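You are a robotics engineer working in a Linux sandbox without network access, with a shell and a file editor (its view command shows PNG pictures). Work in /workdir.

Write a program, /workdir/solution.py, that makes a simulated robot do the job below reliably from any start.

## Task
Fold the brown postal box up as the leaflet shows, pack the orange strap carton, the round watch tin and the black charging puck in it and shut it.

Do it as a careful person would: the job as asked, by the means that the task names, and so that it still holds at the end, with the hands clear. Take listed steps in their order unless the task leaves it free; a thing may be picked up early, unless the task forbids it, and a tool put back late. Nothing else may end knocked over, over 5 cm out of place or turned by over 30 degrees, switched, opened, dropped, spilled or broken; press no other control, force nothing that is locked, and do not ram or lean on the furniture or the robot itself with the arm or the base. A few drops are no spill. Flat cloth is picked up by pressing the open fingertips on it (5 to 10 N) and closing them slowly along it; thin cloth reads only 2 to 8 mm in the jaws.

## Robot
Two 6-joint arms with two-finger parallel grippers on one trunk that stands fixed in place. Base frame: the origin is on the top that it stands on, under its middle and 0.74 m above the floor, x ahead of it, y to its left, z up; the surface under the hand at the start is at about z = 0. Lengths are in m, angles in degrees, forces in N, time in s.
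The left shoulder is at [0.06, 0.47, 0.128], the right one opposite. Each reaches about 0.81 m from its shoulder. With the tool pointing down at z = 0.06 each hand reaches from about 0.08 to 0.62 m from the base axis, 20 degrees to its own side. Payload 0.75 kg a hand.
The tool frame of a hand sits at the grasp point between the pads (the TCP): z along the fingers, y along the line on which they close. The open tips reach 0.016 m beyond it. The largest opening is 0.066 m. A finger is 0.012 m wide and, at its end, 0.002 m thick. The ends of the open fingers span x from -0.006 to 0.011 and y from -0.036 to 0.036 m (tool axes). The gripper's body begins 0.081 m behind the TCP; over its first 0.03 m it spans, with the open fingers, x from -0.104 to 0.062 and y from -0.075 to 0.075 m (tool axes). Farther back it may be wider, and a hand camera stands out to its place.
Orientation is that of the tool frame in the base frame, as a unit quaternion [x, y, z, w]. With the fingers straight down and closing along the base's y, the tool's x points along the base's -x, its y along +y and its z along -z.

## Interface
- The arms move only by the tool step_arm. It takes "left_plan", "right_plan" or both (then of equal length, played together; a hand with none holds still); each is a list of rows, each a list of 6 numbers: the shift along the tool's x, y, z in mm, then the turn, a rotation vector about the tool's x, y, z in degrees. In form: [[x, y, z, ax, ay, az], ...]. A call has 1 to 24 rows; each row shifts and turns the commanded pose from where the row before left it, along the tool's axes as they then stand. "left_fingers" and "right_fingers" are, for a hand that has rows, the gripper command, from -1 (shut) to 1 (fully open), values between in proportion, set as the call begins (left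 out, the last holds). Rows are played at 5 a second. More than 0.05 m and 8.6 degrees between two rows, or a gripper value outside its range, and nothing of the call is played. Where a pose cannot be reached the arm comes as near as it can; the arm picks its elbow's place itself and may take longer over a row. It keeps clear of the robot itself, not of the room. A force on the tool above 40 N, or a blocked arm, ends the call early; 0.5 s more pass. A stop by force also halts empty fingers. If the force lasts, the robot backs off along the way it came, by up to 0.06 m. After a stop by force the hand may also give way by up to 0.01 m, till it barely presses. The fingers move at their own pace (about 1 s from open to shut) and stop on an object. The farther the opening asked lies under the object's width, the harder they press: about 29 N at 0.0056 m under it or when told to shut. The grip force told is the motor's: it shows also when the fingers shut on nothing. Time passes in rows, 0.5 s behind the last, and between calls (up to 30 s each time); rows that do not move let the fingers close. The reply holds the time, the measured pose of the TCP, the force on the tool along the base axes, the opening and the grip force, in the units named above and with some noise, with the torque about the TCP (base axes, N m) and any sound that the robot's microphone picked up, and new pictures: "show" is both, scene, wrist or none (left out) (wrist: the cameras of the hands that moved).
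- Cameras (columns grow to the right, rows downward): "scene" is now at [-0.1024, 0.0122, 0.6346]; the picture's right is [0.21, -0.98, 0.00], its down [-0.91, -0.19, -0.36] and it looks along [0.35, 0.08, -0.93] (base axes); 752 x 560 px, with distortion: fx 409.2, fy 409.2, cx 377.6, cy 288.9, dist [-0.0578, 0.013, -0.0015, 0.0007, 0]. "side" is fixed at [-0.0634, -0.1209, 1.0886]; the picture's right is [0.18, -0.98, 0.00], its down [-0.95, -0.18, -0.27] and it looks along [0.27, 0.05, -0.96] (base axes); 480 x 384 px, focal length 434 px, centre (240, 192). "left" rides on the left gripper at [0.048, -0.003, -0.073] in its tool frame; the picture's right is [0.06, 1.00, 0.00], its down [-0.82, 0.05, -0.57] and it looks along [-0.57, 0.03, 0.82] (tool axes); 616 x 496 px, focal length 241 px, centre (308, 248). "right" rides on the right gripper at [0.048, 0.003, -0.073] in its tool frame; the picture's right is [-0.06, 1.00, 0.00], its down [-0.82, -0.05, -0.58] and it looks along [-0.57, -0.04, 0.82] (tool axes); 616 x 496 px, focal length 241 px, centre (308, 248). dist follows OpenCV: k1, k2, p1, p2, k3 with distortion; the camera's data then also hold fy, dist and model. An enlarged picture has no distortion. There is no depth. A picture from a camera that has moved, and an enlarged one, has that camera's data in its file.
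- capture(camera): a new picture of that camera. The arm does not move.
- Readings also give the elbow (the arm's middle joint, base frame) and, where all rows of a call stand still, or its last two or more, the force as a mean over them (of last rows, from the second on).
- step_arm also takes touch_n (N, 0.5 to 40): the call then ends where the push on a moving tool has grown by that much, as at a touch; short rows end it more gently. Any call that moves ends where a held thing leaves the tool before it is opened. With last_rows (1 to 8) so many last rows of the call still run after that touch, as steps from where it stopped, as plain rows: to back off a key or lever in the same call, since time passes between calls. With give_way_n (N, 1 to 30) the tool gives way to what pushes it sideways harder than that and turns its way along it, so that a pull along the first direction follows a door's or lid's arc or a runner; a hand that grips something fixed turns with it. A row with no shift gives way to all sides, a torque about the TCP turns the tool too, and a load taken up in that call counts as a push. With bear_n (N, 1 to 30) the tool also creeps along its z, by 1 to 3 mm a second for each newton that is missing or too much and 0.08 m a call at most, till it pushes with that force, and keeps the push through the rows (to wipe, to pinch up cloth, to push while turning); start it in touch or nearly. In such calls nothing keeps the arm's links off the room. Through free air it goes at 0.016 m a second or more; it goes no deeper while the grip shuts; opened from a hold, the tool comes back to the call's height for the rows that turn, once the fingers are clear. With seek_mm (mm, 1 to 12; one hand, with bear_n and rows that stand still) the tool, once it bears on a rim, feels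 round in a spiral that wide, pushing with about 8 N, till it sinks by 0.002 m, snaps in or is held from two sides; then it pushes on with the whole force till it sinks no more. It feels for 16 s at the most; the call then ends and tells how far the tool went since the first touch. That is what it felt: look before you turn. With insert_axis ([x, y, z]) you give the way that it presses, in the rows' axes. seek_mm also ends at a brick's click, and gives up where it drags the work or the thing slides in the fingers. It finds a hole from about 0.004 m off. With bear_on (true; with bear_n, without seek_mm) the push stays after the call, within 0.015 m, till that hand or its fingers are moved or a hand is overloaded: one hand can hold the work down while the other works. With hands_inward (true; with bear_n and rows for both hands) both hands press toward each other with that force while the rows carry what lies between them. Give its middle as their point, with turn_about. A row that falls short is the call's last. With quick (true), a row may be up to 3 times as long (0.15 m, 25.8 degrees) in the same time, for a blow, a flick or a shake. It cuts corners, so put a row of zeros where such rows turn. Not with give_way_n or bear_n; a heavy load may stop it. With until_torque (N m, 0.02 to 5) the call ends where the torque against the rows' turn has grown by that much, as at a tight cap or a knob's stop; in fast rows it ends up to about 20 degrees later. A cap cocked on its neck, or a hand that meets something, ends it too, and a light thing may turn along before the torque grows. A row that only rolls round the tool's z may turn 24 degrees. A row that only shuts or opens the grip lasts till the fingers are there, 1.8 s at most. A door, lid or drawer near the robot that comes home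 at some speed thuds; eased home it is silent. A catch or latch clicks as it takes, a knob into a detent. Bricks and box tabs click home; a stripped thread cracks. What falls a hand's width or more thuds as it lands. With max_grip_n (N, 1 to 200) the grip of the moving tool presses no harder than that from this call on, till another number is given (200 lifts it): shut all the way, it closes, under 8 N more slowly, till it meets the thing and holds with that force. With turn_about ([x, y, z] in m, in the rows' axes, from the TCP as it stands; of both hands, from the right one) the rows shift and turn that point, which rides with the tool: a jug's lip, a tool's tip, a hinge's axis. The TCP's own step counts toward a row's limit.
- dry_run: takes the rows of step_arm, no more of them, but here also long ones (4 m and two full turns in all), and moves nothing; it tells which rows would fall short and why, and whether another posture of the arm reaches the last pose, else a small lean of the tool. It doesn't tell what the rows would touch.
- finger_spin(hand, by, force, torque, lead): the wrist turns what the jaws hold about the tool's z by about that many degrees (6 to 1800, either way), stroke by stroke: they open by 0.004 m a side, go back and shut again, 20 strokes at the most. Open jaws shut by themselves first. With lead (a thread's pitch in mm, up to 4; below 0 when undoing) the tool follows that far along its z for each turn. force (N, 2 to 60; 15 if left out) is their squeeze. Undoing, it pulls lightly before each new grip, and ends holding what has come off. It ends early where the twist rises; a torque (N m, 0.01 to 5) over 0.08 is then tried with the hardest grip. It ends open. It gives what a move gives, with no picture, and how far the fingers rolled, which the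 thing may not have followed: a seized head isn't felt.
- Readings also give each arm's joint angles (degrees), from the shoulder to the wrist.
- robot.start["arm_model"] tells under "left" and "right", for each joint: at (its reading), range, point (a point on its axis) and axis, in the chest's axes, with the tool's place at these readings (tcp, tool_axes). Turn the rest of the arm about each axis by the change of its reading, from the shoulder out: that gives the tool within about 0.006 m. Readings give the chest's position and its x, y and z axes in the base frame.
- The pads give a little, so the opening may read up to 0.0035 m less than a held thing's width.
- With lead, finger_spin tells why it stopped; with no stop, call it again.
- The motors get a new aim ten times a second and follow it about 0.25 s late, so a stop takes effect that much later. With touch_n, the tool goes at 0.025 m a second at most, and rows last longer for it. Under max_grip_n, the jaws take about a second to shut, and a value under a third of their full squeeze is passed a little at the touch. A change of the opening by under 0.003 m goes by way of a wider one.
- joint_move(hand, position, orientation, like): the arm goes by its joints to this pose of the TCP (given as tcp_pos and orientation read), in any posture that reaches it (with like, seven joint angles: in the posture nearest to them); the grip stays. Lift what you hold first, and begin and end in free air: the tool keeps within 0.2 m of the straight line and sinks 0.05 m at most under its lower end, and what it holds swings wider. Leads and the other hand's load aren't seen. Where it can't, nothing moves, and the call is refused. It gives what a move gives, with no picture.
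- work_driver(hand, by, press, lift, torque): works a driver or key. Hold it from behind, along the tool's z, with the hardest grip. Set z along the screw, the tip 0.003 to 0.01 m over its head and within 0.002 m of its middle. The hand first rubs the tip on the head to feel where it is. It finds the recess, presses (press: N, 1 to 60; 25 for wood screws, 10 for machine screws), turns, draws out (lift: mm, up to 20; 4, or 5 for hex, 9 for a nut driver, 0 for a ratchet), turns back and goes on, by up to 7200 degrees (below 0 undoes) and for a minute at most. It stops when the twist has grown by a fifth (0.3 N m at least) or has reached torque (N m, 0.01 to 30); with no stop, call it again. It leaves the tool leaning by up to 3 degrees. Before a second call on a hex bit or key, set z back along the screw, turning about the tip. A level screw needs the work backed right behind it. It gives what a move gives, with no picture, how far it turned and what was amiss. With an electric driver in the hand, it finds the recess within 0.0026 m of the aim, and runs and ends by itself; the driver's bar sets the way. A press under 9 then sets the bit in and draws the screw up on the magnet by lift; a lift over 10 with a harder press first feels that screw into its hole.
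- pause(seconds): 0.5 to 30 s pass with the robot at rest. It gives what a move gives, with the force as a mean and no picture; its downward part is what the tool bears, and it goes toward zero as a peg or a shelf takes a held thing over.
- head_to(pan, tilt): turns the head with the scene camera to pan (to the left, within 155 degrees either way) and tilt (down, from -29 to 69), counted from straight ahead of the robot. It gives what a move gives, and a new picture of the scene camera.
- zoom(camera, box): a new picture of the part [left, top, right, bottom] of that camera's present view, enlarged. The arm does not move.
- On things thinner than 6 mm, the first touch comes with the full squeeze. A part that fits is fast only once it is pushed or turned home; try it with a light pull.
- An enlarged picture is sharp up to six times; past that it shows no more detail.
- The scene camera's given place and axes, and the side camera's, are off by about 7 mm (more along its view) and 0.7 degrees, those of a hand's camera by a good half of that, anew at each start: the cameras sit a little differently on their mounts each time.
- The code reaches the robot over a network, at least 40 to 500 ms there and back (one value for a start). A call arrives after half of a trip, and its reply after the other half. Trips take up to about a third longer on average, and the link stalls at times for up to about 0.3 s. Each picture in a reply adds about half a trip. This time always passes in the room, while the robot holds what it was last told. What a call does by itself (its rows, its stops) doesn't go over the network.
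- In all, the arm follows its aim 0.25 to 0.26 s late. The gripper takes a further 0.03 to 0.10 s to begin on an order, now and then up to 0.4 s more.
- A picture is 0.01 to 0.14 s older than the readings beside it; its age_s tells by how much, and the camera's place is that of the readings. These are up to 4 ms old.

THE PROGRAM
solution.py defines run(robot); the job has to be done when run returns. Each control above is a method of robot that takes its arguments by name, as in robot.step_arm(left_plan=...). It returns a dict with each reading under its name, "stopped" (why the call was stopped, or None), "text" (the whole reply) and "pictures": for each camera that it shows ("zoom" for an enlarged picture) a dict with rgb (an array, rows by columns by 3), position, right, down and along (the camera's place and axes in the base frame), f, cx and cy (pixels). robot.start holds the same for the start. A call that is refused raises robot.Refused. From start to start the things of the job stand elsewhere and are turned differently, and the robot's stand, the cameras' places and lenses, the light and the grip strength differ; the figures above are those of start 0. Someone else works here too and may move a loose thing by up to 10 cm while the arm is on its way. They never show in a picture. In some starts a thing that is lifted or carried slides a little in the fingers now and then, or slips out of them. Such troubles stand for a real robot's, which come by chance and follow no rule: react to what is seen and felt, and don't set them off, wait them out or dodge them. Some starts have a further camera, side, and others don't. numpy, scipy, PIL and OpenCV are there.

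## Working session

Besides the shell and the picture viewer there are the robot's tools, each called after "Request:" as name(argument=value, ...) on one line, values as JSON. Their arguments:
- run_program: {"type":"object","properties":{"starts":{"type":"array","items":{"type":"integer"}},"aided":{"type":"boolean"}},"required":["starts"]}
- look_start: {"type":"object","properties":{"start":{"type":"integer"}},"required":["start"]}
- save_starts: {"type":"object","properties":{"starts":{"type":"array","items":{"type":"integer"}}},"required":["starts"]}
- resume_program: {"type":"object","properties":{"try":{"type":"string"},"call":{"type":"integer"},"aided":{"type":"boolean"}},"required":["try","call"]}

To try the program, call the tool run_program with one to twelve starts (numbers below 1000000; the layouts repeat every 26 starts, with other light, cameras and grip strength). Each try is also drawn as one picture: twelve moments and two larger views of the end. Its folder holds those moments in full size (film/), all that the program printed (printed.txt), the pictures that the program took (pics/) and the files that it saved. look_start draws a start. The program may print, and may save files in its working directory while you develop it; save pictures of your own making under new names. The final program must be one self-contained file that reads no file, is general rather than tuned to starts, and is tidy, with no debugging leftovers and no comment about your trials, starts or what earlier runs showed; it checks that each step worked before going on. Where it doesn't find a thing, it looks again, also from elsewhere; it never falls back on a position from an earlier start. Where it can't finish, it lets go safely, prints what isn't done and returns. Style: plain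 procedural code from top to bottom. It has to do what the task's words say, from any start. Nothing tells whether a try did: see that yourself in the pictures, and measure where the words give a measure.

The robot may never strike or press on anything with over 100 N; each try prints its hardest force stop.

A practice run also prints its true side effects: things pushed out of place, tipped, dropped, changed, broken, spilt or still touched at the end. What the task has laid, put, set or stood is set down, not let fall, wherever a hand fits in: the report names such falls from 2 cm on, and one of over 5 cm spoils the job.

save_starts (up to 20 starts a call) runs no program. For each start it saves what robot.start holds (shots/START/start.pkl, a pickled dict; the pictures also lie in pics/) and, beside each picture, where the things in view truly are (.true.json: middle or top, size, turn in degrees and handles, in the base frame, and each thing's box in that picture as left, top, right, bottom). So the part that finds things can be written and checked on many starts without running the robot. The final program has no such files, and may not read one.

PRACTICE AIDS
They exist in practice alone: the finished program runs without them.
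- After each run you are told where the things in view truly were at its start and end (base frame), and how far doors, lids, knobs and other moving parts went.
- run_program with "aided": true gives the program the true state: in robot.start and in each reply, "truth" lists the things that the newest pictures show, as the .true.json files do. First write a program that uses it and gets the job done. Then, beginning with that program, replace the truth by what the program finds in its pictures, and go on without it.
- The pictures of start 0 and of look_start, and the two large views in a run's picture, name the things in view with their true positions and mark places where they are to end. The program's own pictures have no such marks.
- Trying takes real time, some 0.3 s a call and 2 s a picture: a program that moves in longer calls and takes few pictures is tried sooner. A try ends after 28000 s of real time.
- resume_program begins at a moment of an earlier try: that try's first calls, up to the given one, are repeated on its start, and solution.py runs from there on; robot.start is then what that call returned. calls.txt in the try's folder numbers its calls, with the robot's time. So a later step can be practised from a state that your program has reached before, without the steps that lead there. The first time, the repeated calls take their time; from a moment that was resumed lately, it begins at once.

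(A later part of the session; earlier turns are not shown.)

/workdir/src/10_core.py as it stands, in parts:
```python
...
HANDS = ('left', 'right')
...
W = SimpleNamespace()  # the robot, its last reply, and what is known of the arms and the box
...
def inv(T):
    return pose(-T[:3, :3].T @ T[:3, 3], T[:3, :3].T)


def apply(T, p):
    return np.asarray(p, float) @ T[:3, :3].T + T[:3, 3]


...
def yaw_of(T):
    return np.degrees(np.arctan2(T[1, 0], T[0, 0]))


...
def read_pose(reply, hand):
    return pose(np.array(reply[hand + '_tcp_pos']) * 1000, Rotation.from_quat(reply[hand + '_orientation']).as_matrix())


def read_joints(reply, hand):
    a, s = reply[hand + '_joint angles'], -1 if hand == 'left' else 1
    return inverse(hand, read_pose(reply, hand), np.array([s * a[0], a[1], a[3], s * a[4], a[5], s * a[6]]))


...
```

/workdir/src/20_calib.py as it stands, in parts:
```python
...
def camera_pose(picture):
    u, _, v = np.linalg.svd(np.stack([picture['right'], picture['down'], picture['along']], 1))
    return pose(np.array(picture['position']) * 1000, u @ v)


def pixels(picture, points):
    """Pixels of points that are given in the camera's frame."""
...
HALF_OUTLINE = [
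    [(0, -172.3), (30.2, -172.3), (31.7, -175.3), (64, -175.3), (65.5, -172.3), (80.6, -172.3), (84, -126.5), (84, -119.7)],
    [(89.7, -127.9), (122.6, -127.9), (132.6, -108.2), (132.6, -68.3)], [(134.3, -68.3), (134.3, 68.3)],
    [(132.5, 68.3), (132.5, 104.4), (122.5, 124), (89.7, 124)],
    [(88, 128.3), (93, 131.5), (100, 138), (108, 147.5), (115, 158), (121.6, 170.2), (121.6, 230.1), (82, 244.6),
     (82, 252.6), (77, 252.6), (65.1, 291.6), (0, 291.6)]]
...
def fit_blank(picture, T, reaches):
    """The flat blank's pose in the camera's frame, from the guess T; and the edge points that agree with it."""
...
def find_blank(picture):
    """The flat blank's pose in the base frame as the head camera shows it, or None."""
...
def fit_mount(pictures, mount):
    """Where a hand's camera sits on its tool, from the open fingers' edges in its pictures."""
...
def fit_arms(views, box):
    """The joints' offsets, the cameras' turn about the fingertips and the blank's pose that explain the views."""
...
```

```bash
cd /workdir; cat dev/hooks.py build.py dev/mkstate.py dev/roll.py dev/forces.py dev/txt.py
```

```text
# ======== dev hooks
import pickle, time, base64, zlib, traceback
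np.set_printoptions(precision=1, suppress=True, linewidth=190)
DEV=SimpleNamespace(focus=((20,-100,30),65),hide='LR',head=True,fake=False,trace=False,n=0,pics=[],log=[],shots=[])
class Proxy:
    def __init__(s,r): s._r=r
    def __getattr__(s,k):
        v=getattr(s._r,k)
        if k in ('start','Refused'): return v
        def f(**kw):
            DEV.n+=1; r=v(**kw)
            if k in ('step_arm','pause') and hasattr(W,'arm'): DEV.log.append(dict(n=DEV.n,r={a:b for a,b in r.items() if a not in ('pictures','truth')},arm={h:dict(cmd=a.command.copy(),q=a.q.copy(),way=a.way.copy(),bias=a.bias.copy(),offset=a.offset,goal=a.goal) for h,a in W.arm.items()}))
            if r.get('heard'): print('   HEARD',r['heard'],'call',DEV.n)
            if 'out of reach' in r.get('text',''): print('   REACH call',DEV.n,[l for l in r['text'].split('\n') if 'out of reach' in l][0][-110:],' < '.join('%s:%d'%(f.name,f.lineno) for f in traceback.extract_stack()[-4:-7:-1]))
            if r.get('stopped'): print('   STOP call',DEV.n,'t',r['time'],r['stopped'][:90],' < '.join('%s:%d'%(f.name,f.lineno) for f in traceback.extract_stack()[-4:-7:-1]))
            return r
        return f
SHORT={'left side':'L','right side':'R','left front ear':'Lf','right front ear':'Rf','left back ear':'Lb','right back ear':'Rb','front wall':'F','wall top':'T','inner wall':'I','back wall':'B','lid':'lid','lid flap':'flap','left lid wing':'Lw','right lid wing':'Rw'}
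def truth(r,setB=False):
    if 'truth' not in r: return ''
    t={x['name']:x for x in r['truth']}; b=t.get('brown postal box'); s=''
    if b:
        B=flat_pose(b['centre'][0]*1000,b['centre'][1]*1000,b['yaw'])
        if not hasattr(W,'gauge'): W.gauge=W.box@inv(B)
        B=W.gauge@B; D=inv(W.box)@B
        if setB: W.box=B
        s='dbox %.0f,%.0f,%.0f%s '%(D[0,3],D[1,3],yaw_of(D),' TILT %s z%s'%(b['tilt'],b['centre'][2]) if b['tilt'] else '')
    return s+' '.join('%s=%.0f'%(v,t['brown postal box '+k]['now']) for k,v in SHORT.items() if 'brown postal box '+k in t and abs(t['brown postal box '+k]['now'])>.9)
def keep(im,tag):
    im=im[:,:,::-1].copy(); cv2.putText(im,tag,(10,30),0,1,(0,0,255),2); DEV.pics.append(im)
def peek(tag='',c=(0,0,20),w=110,setB=False,show=True):
    if DEV.fake: return
    u,v=pixels(W.scene,apply(inv(W.head)@W.box,c)); w=w*W.scene['f']/400
    z=W.robot.zoom(camera='scene',box=[int(u-w),int(v-w*.75),int(u+w),int(v+w*.75)])
    print('   #',tag,truth(z,setB))
    DEV.shots.append(dict(tag=tag,p=z['pictures']['zoom'],cam=W.head,truth=z.get('truth'),box=W.box,reply={k:v for k,v in W.reply.items() if k!='pictures'},tools={h:true_pose(h) for h in HANDS}))
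    if show: keep(z['pictures']['zoom']['rgb'],tag)
    return z
def tr(tag='',setB=False): peek(tag,setB=setB,show=False)
def hpeek(h,tag='',box=None):
    if DEV.fake: return
    z=W.robot.zoom(camera=h,box=box) if box else W.robot.capture(camera=h)
    p=z['pictures']['zoom' if box else h]; print('   #',tag,truth(z)); keep(p['rgb'],tag)
    DEV.shots.append(dict(tag=tag,p=p,cam=true_pose(h)@W.arm[h].mount,truth=z.get('truth'),box=W.box,tools={h:true_pose(h) for h in HANDS},reply={k:v for k,v in W.reply.items() if k!='pictures'}))
def tell(h,tag=''):
    g=W.arm[h].goal; T=true_pose(h)
    print(tag,h[0],W.reply['time'],'want',apply(inv(W.box)@g.T,g.point),'miss',miss(h),W.box[:3,:3].T@rotvec(T[:3,:3]@g.T[:3,:3].T),'F',W.box[:3,:3].T@W.reply[h+'_wrist_force'],'w %.1f g %.1f'%(opening(h),W.reply[h+'_finger_force']))
NAMES={'left side':('side',-1),'right side':('side',1),'left front ear':('front ear',-1),'right front ear':('front ear',1),'left back ear':('back ear',-1),'right back ear':('back ear',1),'front wall':'front','wall top':'top','inner wall':'inner','back wall':'back','lid':'lid','lid flap':'flap','left lid wing':('wing',-1),'right lid wing':('wing',1)}
def angs(a): return ' '.join('%s=%.0f'%(SHORT[k],a[v]) for k,v in NAMES.items() if abs(a.get(v,0))>1.5)
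def get_truth(show=None):
    """merged truth from a few zooms"""
    t={}; first=None
    for c,w in (((0,50,20),250),((0,-100,20),60),((0,210,40),70),((0,60,20),70),((60,-80,20),35),((-60,-80,20),35),((0,-120,30),30)):
        u,v=pixels(W.scene,apply(inv(W.head)@W.box,c)); w=w*W.scene['f']/400
        z=W.robot.zoom(camera='scene',box=[int(max(0,u-w)),int(max(0,v-w*.75)),int(min(752,u+w)),int(min(560,v+w*.75))])
        first=first or z
        t.update({x['name']:x for x in z.get('truth',[])})
        if all('brown postal box '+k in t for k in NAMES) and 'brown postal box' in t: break
    a={v:t['brown postal box '+k]['now'] for k,v in NAMES.items() if 'brown postal box '+k in t}
    b=t.get('brown postal box'); B=None
    if b:
        B=flat_pose(b['centre'][0]*1000,b['centre'][1]*1000,b['yaw'])
        if not hasattr(W,'gauge'): W.gauge=W.box@inv(B)
        B=W.gauge@B
    return B,a,t,first
def tlook(tag='',show=True):
    if DEV.fake: return
    B,a,t,z=get_truth(); D=inv(W.box)@B
    DEV.shots.append(dict(tag=tag,p=z['pictures']['zoom'],cam=W.head,tbox=B,tang=dict(a),box=W.box,ang=dict(W.angle),tools={h:true_pose(h) for h in HANDS},truth=t))
    W.box=B; W.angle.update(a); b=t['brown postal box']
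    print('LOOK',tag,W.reply['time'],'box %.0f,%.0f,%.0f moved %.0f,%.0f,%.0f'%(*B[:2,3],yaw_of(B)%360,*D[:2,3],yaw_of(D)),angs(a),'TILT %s'%b['tilt'] if b['tilt'] else '')
    if show: keep(z['pictures']['zoom']['rgb'],tag)
real_look=look; real_track=track
def track(picture,camera,box,angles,ranges):
    r=real_track(picture,camera,box,angles,ranges); DEV.last=(picture,camera,box,dict(angles),ranges,r); return r
def note(*a):
    if not DEV.fake: print(*['%.1f'%x if isinstance(x,float) else x for x in a])
def look(ranges=None,show=False):
    if DEV.fake: return
    before=W.box
    try: real_look(ranges)
    finally:
        p,cam,b0,a0,rg,(b1,a1,share)=DEV.last; D=inv(before)@W.box; s=''; rec=dict(tag='t%d'%W.reply['time'],p=p,cam=cam,box=b0,ang=a0,ranges=rg,fit=(b1,a1,share))
        if DEV.aided:
            B,a,t,z=get_truth()
            if B is not None:
                E=inv(B)@W.box; rec.update(tbox=B,tang=dict(a))
                s='| err %.0f,%.0f,%.1f | true %s %s'%(*E[:2,3],yaw_of(E),' '.join('%s=%.0f'%(SHORT[k],a[v]) for k,v in NAMES.items() if v in a and (abs(a[v]-W.angle[v])>2.5 or v in (ranges or {}))),'TILT %s'%t['brown postal box']['tilt'] if t['brown postal box']['tilt'] else '')
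        DEV.shots.append(rec)
        print('LOOK t%d'%W.reply['time'],'%.0f,%.0f,%.0f mv %.0f,%.0f,%.0f sh %.2f'%(*W.box[:2,3],yaw_of(W.box)%360,*D[:2,3],yaw_of(D),share),angs({k:W.angle[k] for k in ranges or {}}),s)
        if show or share<.5: keep(p['rgb'],rec['tag'])
def trace(h,tag,show=False):
    if DEV.fake or not DEV.trace: return
    z=W.robot.capture(camera=h); c,w=DEV.focus
    u,v=pixels(W.scene,apply(inv(W.head)@W.box,c)); w=w*W.scene['f']/400
    y=W.robot.zoom(camera='scene',box=[int(u-w),int(v-w*.75),int(u+w),int(v+w*.75)])
    both={'truth':list({x['name']:x for x in z.get('truth',[])+y.get('truth',[])}.values())}
    print(' ',tag,'miss',miss(h),'w %.1f g %.0f'%(opening(h),W.reply[h+'_finger_force']),' '.join(x for x in truth(both).split() if x[0] not in DEV.hide))
    if show: keep((y['pictures']['zoom'] if DEV.head else z['pictures'][h])['rgb'],tag)
def sheet(name='sheet.jpg',cols=3,w=520):
    a=[cv2.resize(x,(w,w*3//4),interpolation=cv2.INTER_AREA) for x in DEV.pics]
    while len(a)%cols: a.append(a[0]*0)
    if a: cv2.imwrite(name,np.vstack([np.hstack(a[i:i+cols]) for i in range(0,len(a),cols)]))
def mark(name):
    if DEV.fake: return
    W.reply=W.robot.pause(seconds=.5)
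    d={k:v for k,v in vars(W).items() if k not in ('robot','reply')}
    if 'scene' in d: d['scene']=dict(d['scene'],rgb=np.zeros_like(d['scene']['rgb']))
    pickle.dump((DEV.n,d),open(f'state_{name}.pkl','wb')); print('== mark',name,'call',DEV.n,'t',W.reply['time'])
def dev_run(robot,main):
    import sys
    out=sys.stdout; sys.stdout=open('log.txt','w',buffering=1)
    try:
        robot=Proxy(robot); DEV.aided='truth' in robot.start
        if STATE:
            DEV.n,d=pickle.loads(zlib.decompress(base64.b64decode(STATE[min(STATE,key=lambda t:abs(t-robot.start['time']))]))); W.clicks=0; vars(W).update(d); W.robot=robot; W.reply=robot.start
        main(robot)
    except Exception as e:
        print('EXC',repr(e)[:250],' < '.join('%s:%d'%(f.name,f.lineno) for f in traceback.extract_tb(e.__traceback__)[:1:-1]))
        try: peek('end',w=170)
        except Exception: pass
    finally:
        sheet(); pickle.dump(DEV.shots,open('shots.pkl','wb')); pickle.dump(DEV.log,open('log.pkl','wb'))
        sys.stdout.close(); sys.stdout=out; print(open('log.txt').read().strip().split('\n')[-1][:300])

def dry(**k):
    if DEV.fake:
        for n,v in k.items(): W.angle[NAMES[{b:a for a,b in SHORT.items()}[n]]]=v
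def st(h,name,tag):
    if DEV.fake or not DEV.trace: return 0
    z=W.robot.capture(camera=h); t={x['name']:x for x in z.get('truth',[])}; k='brown postal box '+{b:a for a,b in NAMES.items()}[name]
    a=t[k]['now'] if k in t else None
    F=W.box@HINGES[name]; T=inv(F)@true_pose(h); w=opening(h); p=sorted([apply(T,(3.5,s*w/2,16)) for s in (-1,1)],key=lambda p:p[0])
    print('  ',tag,'a',a,'phi %.1f'%np.degrees(np.arctan2(-T[0,2],-T[2,2])),'Fz',W.reply[h+'_wrist_force'][2],'in',p[1],'out',p[0][::2],'w %.1f g %.1f'%(w,W.reply[h+'_finger_force']),' '.join(x for x in truth(z).split() if x[0] not in 'LR'))
    return a

def steps(robot,a=0,b=99):
    DEV.aided=getattr(DEV,'aided',False) or bool(STATE)
    if a==0: wake(robot)
    for i,(what,f) in enumerate(STEPS):
        if a<=i<b: do(f); mark('%d'%(i+1))

def _logged(f):
    def g(*a,**k):
        if not DEV.fake: print('>',f.__name__,*[x for x in a if not isinstance(x,(np.ndarray,dict))],'call',DEV.n)
        return f(*a,**k)
    return g
for _n in 'pry_up carry_box crease twist_ear raise_front curl_top roll_in seat_tabs raise_back twist_wing twist_flap shut_lid pack let_go'.split(): globals()[_n]=_logged(globals()[_n])
"""build.py exp.py [state.pkl]  -> solution.py (dev);  build.py final -> clean"""
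import sys,glob,base64,zlib,pickle
src=''.join(open(f).read() for f in sorted(glob.glob('src/*.py')))
if sys.argv[1]=='final': out=src.rstrip()+'\n'
else:
    st={}
    import re,os
    for f in sys.argv[2:]:
        raw=open(f,'rb').read(); n=pickle.loads(raw)[0]
        t=float(re.search(r'call %d t (\S+)'%n,''.join(l for l in open(os.path.dirname(f)+'/log.txt') if l.startswith('== mark')))[1])
        st[t]=base64.b64encode(zlib.compress(raw)).decode(); print(f,'resume call',n,t)
    out=src+open('dev/hooks.py').read()+f'\nSTATE={st!r}\n'+open(sys.argv[1]).read()+'\ndef run(robot): dev_run(robot,main)\n'
compile(out,'s','exec'); open('solution.py','w').write(out)
"""mkstate.py run_dir call -> run_dir/state_cN.pkl"""
exec(open('/workdir/dev/load.py').read())
d,n=sys.argv[1],int(sys.argv[2])
states=[pickle.load(open(f,'rb')) for f in glob.glob(d+'/state_[0-9]*.pkl')]
_,w=max([s for s in states if s[0]<=n],key=lambda s:s[0])
e=[e for e in pickle.load(open(d+'/log.pkl','rb')) if e['n']==n][0]; t=e['r']['time']
for h,a in e['arm'].items():
    A=w['arm'][h]; A.command,A.q,A.way,A.bias,A.goal=a['cmd'],a['q'],a['way'],a['bias'],a['goal']
S=[s for s in pickle.load(open(d+'/shots.pkl','rb')) if 'fit' in s and int(s['tag'][1:])<t]
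w['box'],w['angle']=S[-1]['fit'][:2]
pickle.dump((n,w),open(f'{d}/state_c{n}.pkl','wb')); open(d+'/log.txt','a').write(f'== mark c{n} call {n} t {t}\n')
exec(open('/workdir/dev/load.py').read())
import re
fn=sys.argv[1]
for d in sys.argv[2:]:
    L={e['n']:e for e in pickle.load(open(d+'/log.pkl','rb'))}; txt=open(d+'/log.txt').read()
    S=pickle.load(open(d+'/shots.pkl','rb'))
    m=re.search(r'> %s.* call (\d+)'%fn,txt); n=int(m[1]); t=min(e['r']['time'] for k,e in L.items() if k>n)
    box=[s for s in S if 'fit' in s and int(s['tag'][1:])<t][-1]['fit'][0]; W.box=box
    h='left' if box[1,1]<0 else 'right'; o=[]
    for k in range(n+1,n+27):
        if k not in L: continue
        e=L[k]; a=e['arm'][h]
        W.arm={h:SimpleNamespace(offset=a['offset'],goal=a['goal'])}; W.reply=e['r']
        g=apply(inv(box)@a['goal'].T,a['goal'].point)
        if g[2]>100 and len(o)>3: break
        if g[2]>100: continue
        ms=miss(h); s='%.0f,%.0f(%.0f,%.0f)w%.1f'%(g[1]+71.5,g[2]-1.5,ms[1],ms[2],opening(h))
        if not o or o[-1].split('(')[0]!=s.split('(')[0]: o.append(s)
        else: o[-1]=s
    print(d[5:],' '.join(o))
exec(open('/workdir/dev/load.py').read())
L=pickle.load(open(sys.argv[1]+'/log.pkl','rb'))
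a,b=(int(x) for x in sys.argv[2:4]) if len(sys.argv)>2 else (0,1e9)
for e in L:
    if a<=e['n']<=b:
        r=e['r']; print(e['n'],r['time'],*['%s F%s ff%s p%s w%.0f'%(h[0],np.array(r[h+'_wrist_force']).round().astype(int),e['arm'][h]['goal'].force.round().astype(int),(np.array(r[h+'_tcp_pos'])*1000).round().astype(int),r[h+'_width']*1000) for h in HANDS],(r['stopped'] or '')[:50])
exec(open('/workdir/dev/load.py').read())
L=pickle.load(open(sys.argv[1]+'/log.pkl','rb'))
for e in L:
    if e['n'] in map(int,sys.argv[2:]):
        print(e['n'],e['r']['text'][:1200]); 
        for h in HANDS:
            a=e['arm'][h]; print(h,'cmd',a['cmd'][:3,3].round(1),'goal',apply(a['goal'].T,a['goal'].point).round(1),'q',a['q'].round(1),'off',a['offset'].round(1))
```

```bash
cd /workdir; ls runs/054_start38 runs/054_start38/pics | head -80; cat runs/054_start38/log.txt; cat dev/t_cal.py; cat dev/load.py
```

```text
runs/054_start38:
calls.txt
film
film.png
log.pkl
log.txt
pics
printed.txt
shots.pkl
solution.py

runs/054_start38/pics:
000_left.json
000_left.png
000_right.json
000_right.png
000_scene.json
000_scene.png
000_side.json
000_side.png
005_scene.json
005_scene.png
007_left.json
007_left.png
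008_right.json
008_right.png
011_left.json
011_left.png
012_right.json
012_right.png
015_left.json
015_left.png
016_right.json
016_right.png
019_left.json
019_left.png
020_right.json
020_right.png
022_left.json
022_left.png
024_right.json
024_right.png
026_left.json
026_left.png
027_right.json
027_right.png
030_scene.json
030_scene.png
031_scene.json
031_scene.png
033_left.json
033_left.png
034_right.json
034_right.png
037_left.json
037_left.png
038_right.json
038_right.png
041_left.json
041_left.png
042_right.json
042_right.png
045_left.json
045_left.png
046_right.json
046_right.png
048_left.json
048_left.png
050_right.json
050_right.png
052_left.json
052_left.png
053_right.json
053_right.png
056_scene.json
056_scene.png
057_scene.json
057_scene.png
059_left.json
059_left.png
EXC Failed('the arms could not be calibrated on the flat box') calibrate:526 < prepare:1374 < do:1463 < steps:1619
exec(open('dev/load.py').read())
import json
from PIL import Image
def ld(p):
    d=json.load(open(p+'.json')); d['rgb']=np.array(Image.open(p+'.png').convert('RGB')); return d
D='runs/008_start0/pics/'
p=ld(D+'005_scene'); box=find_blank(p); print(box[:2,3],yaw_of(box))
for n in sorted(glob.glob(D+'0[012]*.png')):
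    n=n[:-4]
    if '000' in n or '005' in n: continue
    p=ld(n)
    if 'scene' in n:
        seen,a,f=fit_blank(p,inv(camera_pose(p))@box,(6,3,3)); print(n,a,f,(camera_pose(p)@seen)[:3,3])
    else:
        seen,a,f=fit_blank(p,inv(camera_pose(p))@box,(40,30,20,12,6,3,3)); print(n,a,f,(camera_pose(p)@seen)[:3,3])
import glob,sys,pickle
for f in sorted(glob.glob('/workdir/src/*.py')): exec(compile(open(f).read(),f,'exec'))
exec(open('/workdir/dev/hooks.py').read())
W.shoulder={'left':np.array([60,470,128.]),'right':np.array([60,-470,128.])}
```

```bash
cd /workdir; cat > dev/t_cal2.py <<'E'
exec(open('dev/load.py').read())
import json
from PIL import Image
def ld(p):
    d=json.load(open(p+'.json')); d['rgb']=np.array(Image.open(p+'.png').convert('RGB')); return d
D=sys.argv[1]+'/pics/'
p=ld(D+'005_scene'); box=find_blank(p); print(box[:2,3],yaw_of(box))
ims=[]
for n in sorted(glob.glob(D+'0[0123]*.png')):
    n=n[:-4]
    if '/000' in n or '/005' in n or int(n.split('/')[-1][:3])>30: continue
    p=ld(n)
    r=(6,3,3) if 'scene' in n else (40,30,20,12,6,3,3)
    seen,a,f=fit_blank(p,inv(camera_pose(p))@box,r); print(n[-12:],a,f,(camera_pose(p)@seen)[:3,3],'%.1f'%yaw_of(camera_pose(p)@seen))
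    im=p['rgb'].copy()
    for T,c in ((inv(camera_pose(p))@box,(0,0,255)),(seen,(0,255,0))):
      for line in HALF_OUTLINE:
        for s in (1,-1):
            P=apply(T,np.array([[s*x,y,3] for x,y in line]))
            if (P[:,2]>20).all(): cv2.polylines(im,[pixels(p,P).astype(np.int32)],False,c,1)
    ims.append(cv2.resize(im,(462,372)))
while len(ims)%4: ims.append(ims[0]*0)
Image.fromarray(np.vstack([np.hstack(ims[i:i+4]) for i in range(0,len(ims),4)])).save('/tmp/cal.jpg')
E
python3 dev/t_cal2.py runs/054_start38
```

```text
[156.7 -47.7] 176.5240494055772
ics/007_left 183 189 [158.1 -46.3   1.5] 179.0
cs/008_right 143 150 [157.5 -62.4  -9.1] 179.0
ics/011_left 154 164 [160.2 -47.1   1.6] 179.3
cs/012_right 127 129 [154.8 -58.7 -10.4] 179.9
ics/015_left 152 158 [162.1 -44.1   1.8] 179.1
cs/016_right 91 99 [146.7 -51.3 -16. ] -178.7
ics/019_left 126 129 [157.3 -44.3   0.7] 179.3
cs/020_right 108 112 [150.5 -57.5 -11.6] 179.5
ics/022_left 190 194 [161.  -45.5   1.6] 179.2
cs/024_right 161 169 [156.1 -61.4  -8.1] 179.4
ics/026_left 88 106 [170.7 -52.8  -9.9] 177.5
cs/027_right 118 120 [152.5 -58.3 -10.3] 180.0
cs/030_scene 281 290 [153.  -46.8   9.2] 176.5
```

View /tmp/cal.jpg

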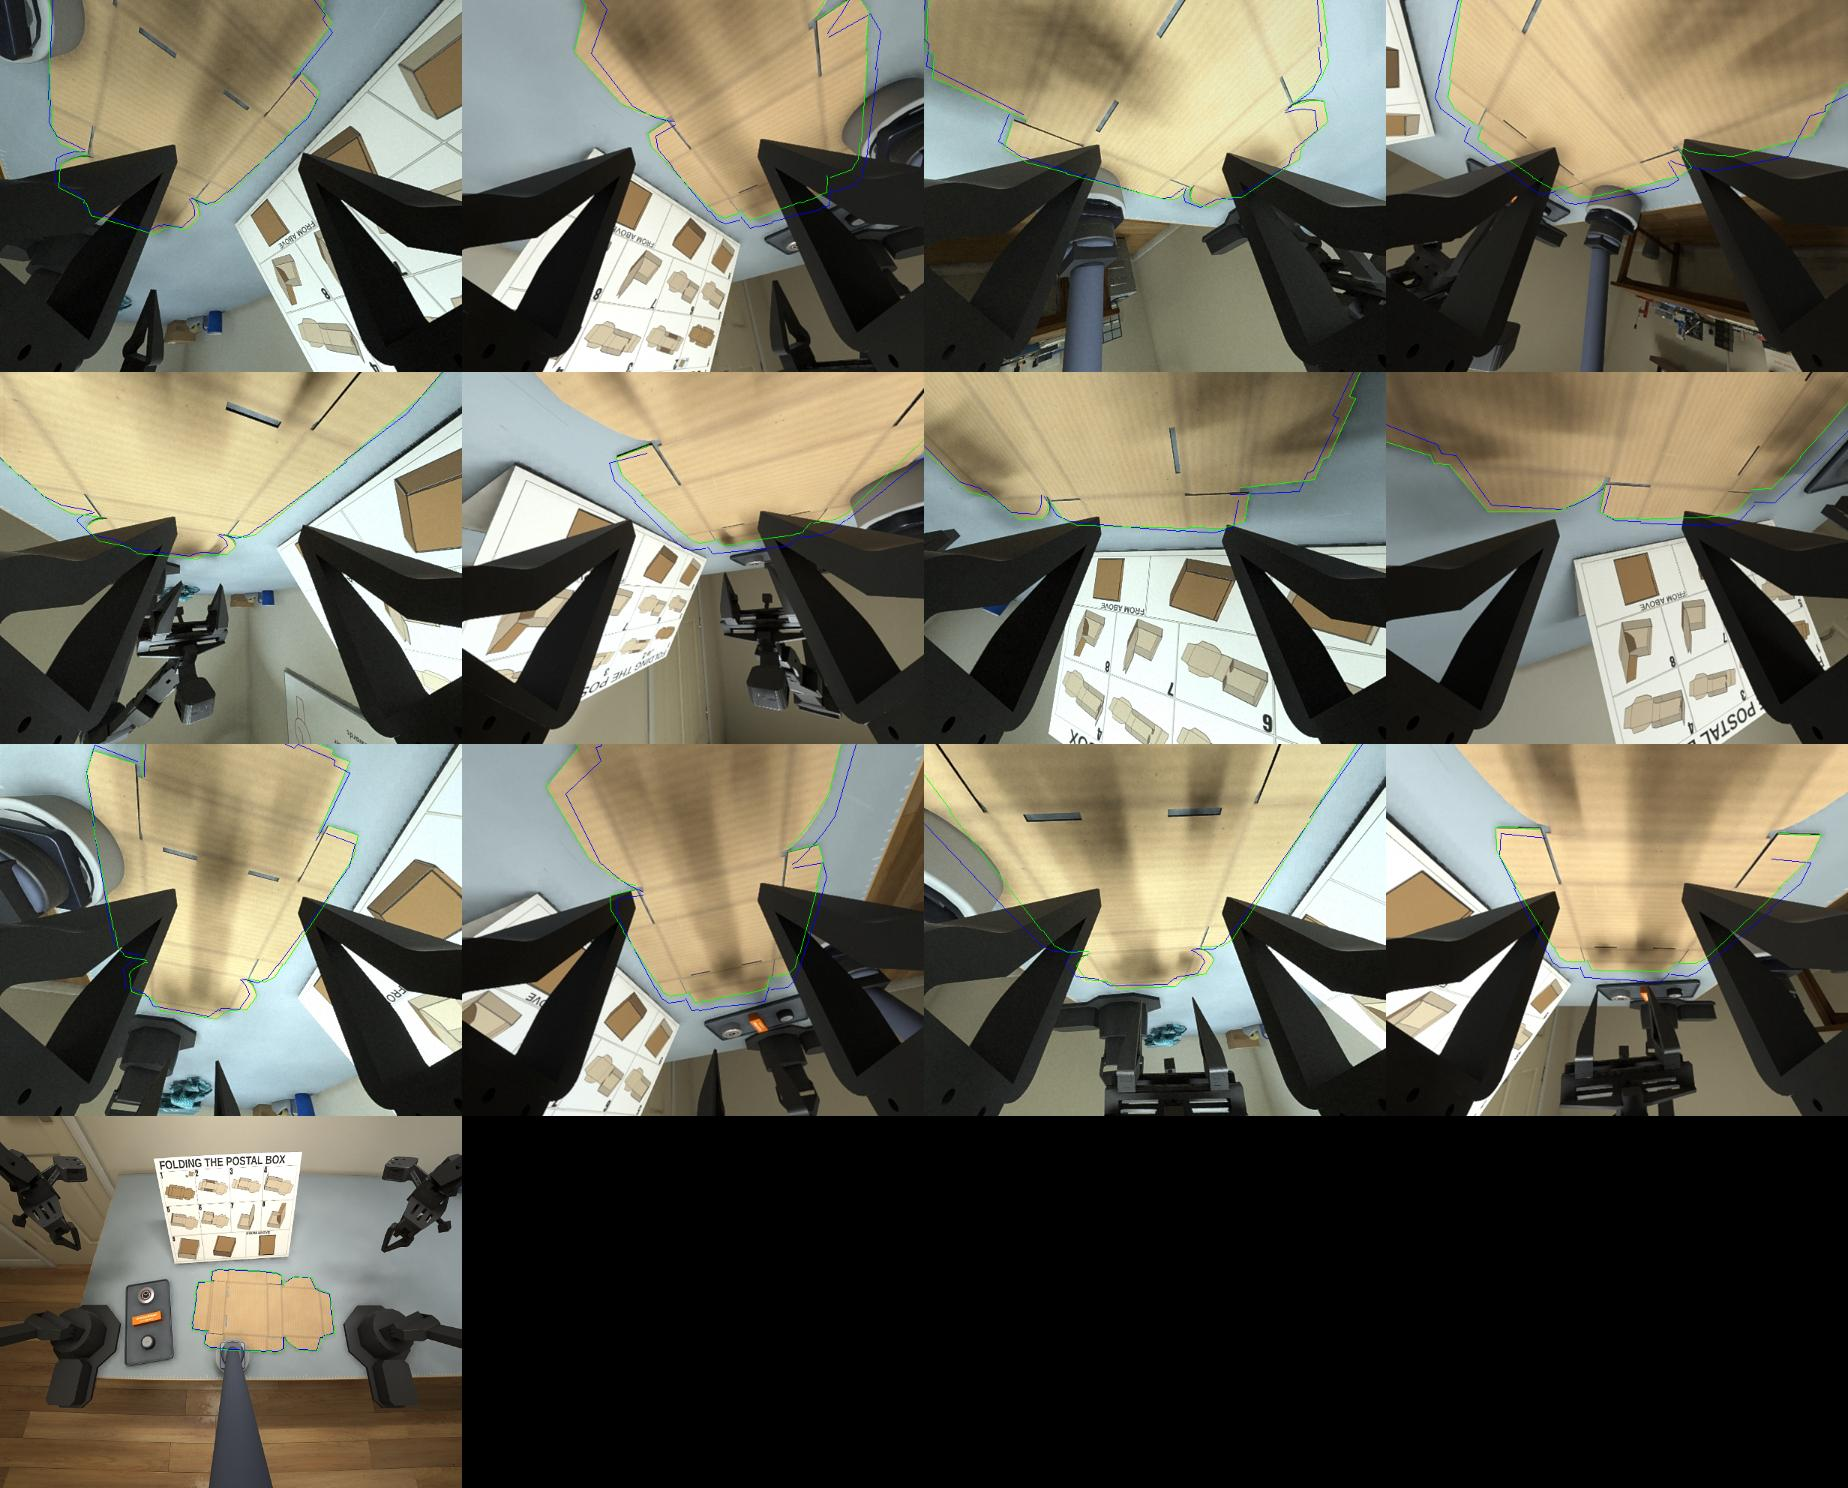

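```bash
cd /workdir; cat > dev/t_cal3.py <<'E'
exec(open('dev/load.py').read())
import json
from PIL import Image
def ld(p):
    d=json.load(open(p+'.json')); d['rgb']=np.array(Image.open(p+'.png').convert('RGB')); return d
for run in sys.argv[1:]:
    D=run+'/pics/'; L=pickle.load(open(run+'/log.pkl','rb'))
    names=sorted(glob.glob(D+'0[0123]*.png')); sc=[n for n in names if 'scene' in n and '/000' not in n]
    box=find_blank(ld(sc[0][:-4])); a,b=[int(n.split('/')[-1][:3]) for n in sc[:2]]
    W.arm={h:SimpleNamespace(offset=np.zeros(6),goal=SimpleNamespace(),q=np.zeros(6)) for h in HANDS}
    views=[];pics={h:[] for h in HANDS}; info=[]
    for n in names:
        k=int(n.split('/')[-1][:3]); h=n.split('_')[-1][:-4]
        if not a<k<b: continue
        p=ld(n[:-4]); W.reply=[e for e in L if e['n']<k][-1]['r']; pics[h].append(p)
        W.arm[h].mount=inv(read_pose(W.reply,h))@camera_pose(p)
        seen,ag,f=fit_blank(p,inv(camera_pose(p))@box,(40,30,20,12,6,3,3)); info.append('%d/%d'%(ag,f))
        if ag>max(70,.8*f): views.append((h,read_joints(W.reply,h),seen))
    for h in HANDS: W.arm[h].mount=fit_mount(pics[h],W.arm[h].mount)
    r=fit_arms(views,box)
    print(run[5:],len(views),np.round(r[1],2),' '.join(info))
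E
python3 dev/t_cal3.py runs/054_start*
```

```text
054_start1 12 130.58 211/214 181/192 114/117 113/118 168/170 145/149 133/134 118/122 242/253 177/185 162/166 123/127
054_start13 12 90.37 202/209 159/168 160/166 134/135 162/169 147/147 132/135 138/140 193/196 160/175 153/159 133/135
054_start30 12 106.18 194/200 160/171 151/162 123/133 159/163 116/121 135/138 109/114 204/208 173/182 160/167 124/128
054_start31 12 105.65 197/200 174/179 178/185 146/148 176/182 120/123 117/118 123/130 201/210 180/190 155/160 136/138
054_start33 12 111.4 203/210 169/179 172/179 137/147 166/171 123/125 134/137 127/132 210/214 163/183 161/165 119/124
054_start34 12 109.99 203/206 185/200 123/123 139/140 185/187 144/147 151/158 130/133 208/217 148/158 162/167 126/129
054_start35 12 123.05 198/202 156/162 151/160 135/136 164/166 116/118 107/107 109/113 192/202 164/173 154/158 115/117
054_start36 11 109.66 193/198 168/177 176/185 44/67 151/160 150/155 117/119 131/135 205/209 173/184 140/150 150/153
054_start37 12 118.5 206/208 185/195 145/150 137/146 161/163 163/171 129/132 118/123 211/221 185/196 141/151 151/156
054_start38 12 110.6 183/189 143/150 154/164 127/129 152/158 91/99 126/129 108/112 190/194 161/169 88/106 118/120
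054_start40 12 106.47 188/192 154/159 180/185 144/147 188/195 131/132 155/159 129/131 189/198 193/198 154/155 134/139
054_start41 12 112.44 182/189 149/160 145/155 120/124 135/139 129/131 145/147 117/119 201/203 196/204 138/140 126/126
```

```bash
cd /workdir; head -14 runs/054_start38/calls.txt | cut -c1-150; python3 - <<'E'
exec(open('dev/load.py').read())
L=pickle.load(open('runs/054_start38/log.pkl','rb'))
print([(e['n'],e['r']['time']) for e in L[:10]])
print(pickle.load(open('runs/054_start1/state_1.pkl','rb'))[1]['shoulder'])
print(pickle.load(open('runs/054_start30/state_1.pkl','rb'))[1]['shoulder'])
E
```

```text
1 3.8 s step_arm
2 4.9 s joint_move
3 6.0 s joint_move
4 7.9 s head_to
5 12.3 s step_arm
6 12.7 s capture
7 13.4 s capture
8 17.5 s step_arm
9 18.0 s capture
10 18.7 s capture
11 22.3 s step_arm
12 22.7 s capture
13 23.4 s capture
14 26.8 s step_arm
[(1, 3.8), (5, 12.3), (8, 17.5), (11, 22.3), (14, 26.8), (17, 31.6), (20, 35.0), (23, 40.2), (26, 47.1), (29, 52.4)]
{'left': array([ 59.9, 470. , 127.8]), 'right': array([  59.9, -470. ,  127.8])}
{'left': array([ 59.9, 470. , 128. ]), 'right': array([  59.9, -470. ,  128. ])}
```

```bash
cd /workdir; python3 - <<'E'
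s=open('dev/t_cal3.py').read()
s=s.replace("W.reply=[e for e in L if e['n']<k][-1]['r'];","W.reply=min((e['r'] for e in L[:14]),key=lambda r:np.linalg.norm(apply(read_pose(r,h),(48,0,-73))-camera_pose(p)[:3,3]));")
open('dev/t_cal3.py','w').write(s)
E
python3 dev/t_cal3.py runs/054_start*
```

```text
054_start1 12 0.45 211/214 181/192 114/117 113/118 168/170 145/149 133/134 118/122 242/253 177/185 162/166 123/127
054_start13 12 0.36 202/209 159/168 160/166 134/135 162/169 147/147 132/135 138/140 193/196 160/175 153/159 133/135
054_start30 12 0.42 194/200 160/171 151/162 123/133 159/163 116/121 135/138 109/114 204/208 173/182 160/167 124/128
054_start31 12 0.37 197/200 174/179 178/185 146/148 176/182 120/123 117/118 123/130 201/210 180/190 155/160 136/138
054_start33 12 0.38 203/210 169/179 172/179 137/147 166/171 123/125 134/137 127/132 210/214 163/183 161/165 119/124
054_start34 12 0.42 203/206 185/200 123/123 139/140 185/187 144/147 151/158 130/133 208/217 148/158 162/167 126/129
054_start35 12 0.29 198/202 156/162 151/160 135/136 164/166 116/118 107/107 109/113 192/202 164/173 154/158 115/117
054_start36 11 0.43 193/198 168/177 176/185 44/67 151/160 150/155 117/119 131/135 205/209 173/184 140/150 150/153
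054_start37 12 0.45 206/208 185/195 145/150 137/146 161/163 163/171 129/132 118/123 211/221 185/196 141/151 151/156
054_start38 12 3.3 183/189 143/150 154/164 127/129 152/158 91/99 126/129 108/112 190/194 161/169 88/106 118/120
054_start40 12 0.37 188/192 154/159 180/185 144/147 188/195 131/132 155/159 129/131 189/198 193/198 154/155 134/139
054_start41 12 0.37 182/189 149/160 145/155 120/124 135/139 129/131 145/147 117/119 201/203 196/204 138/140 126/126
```

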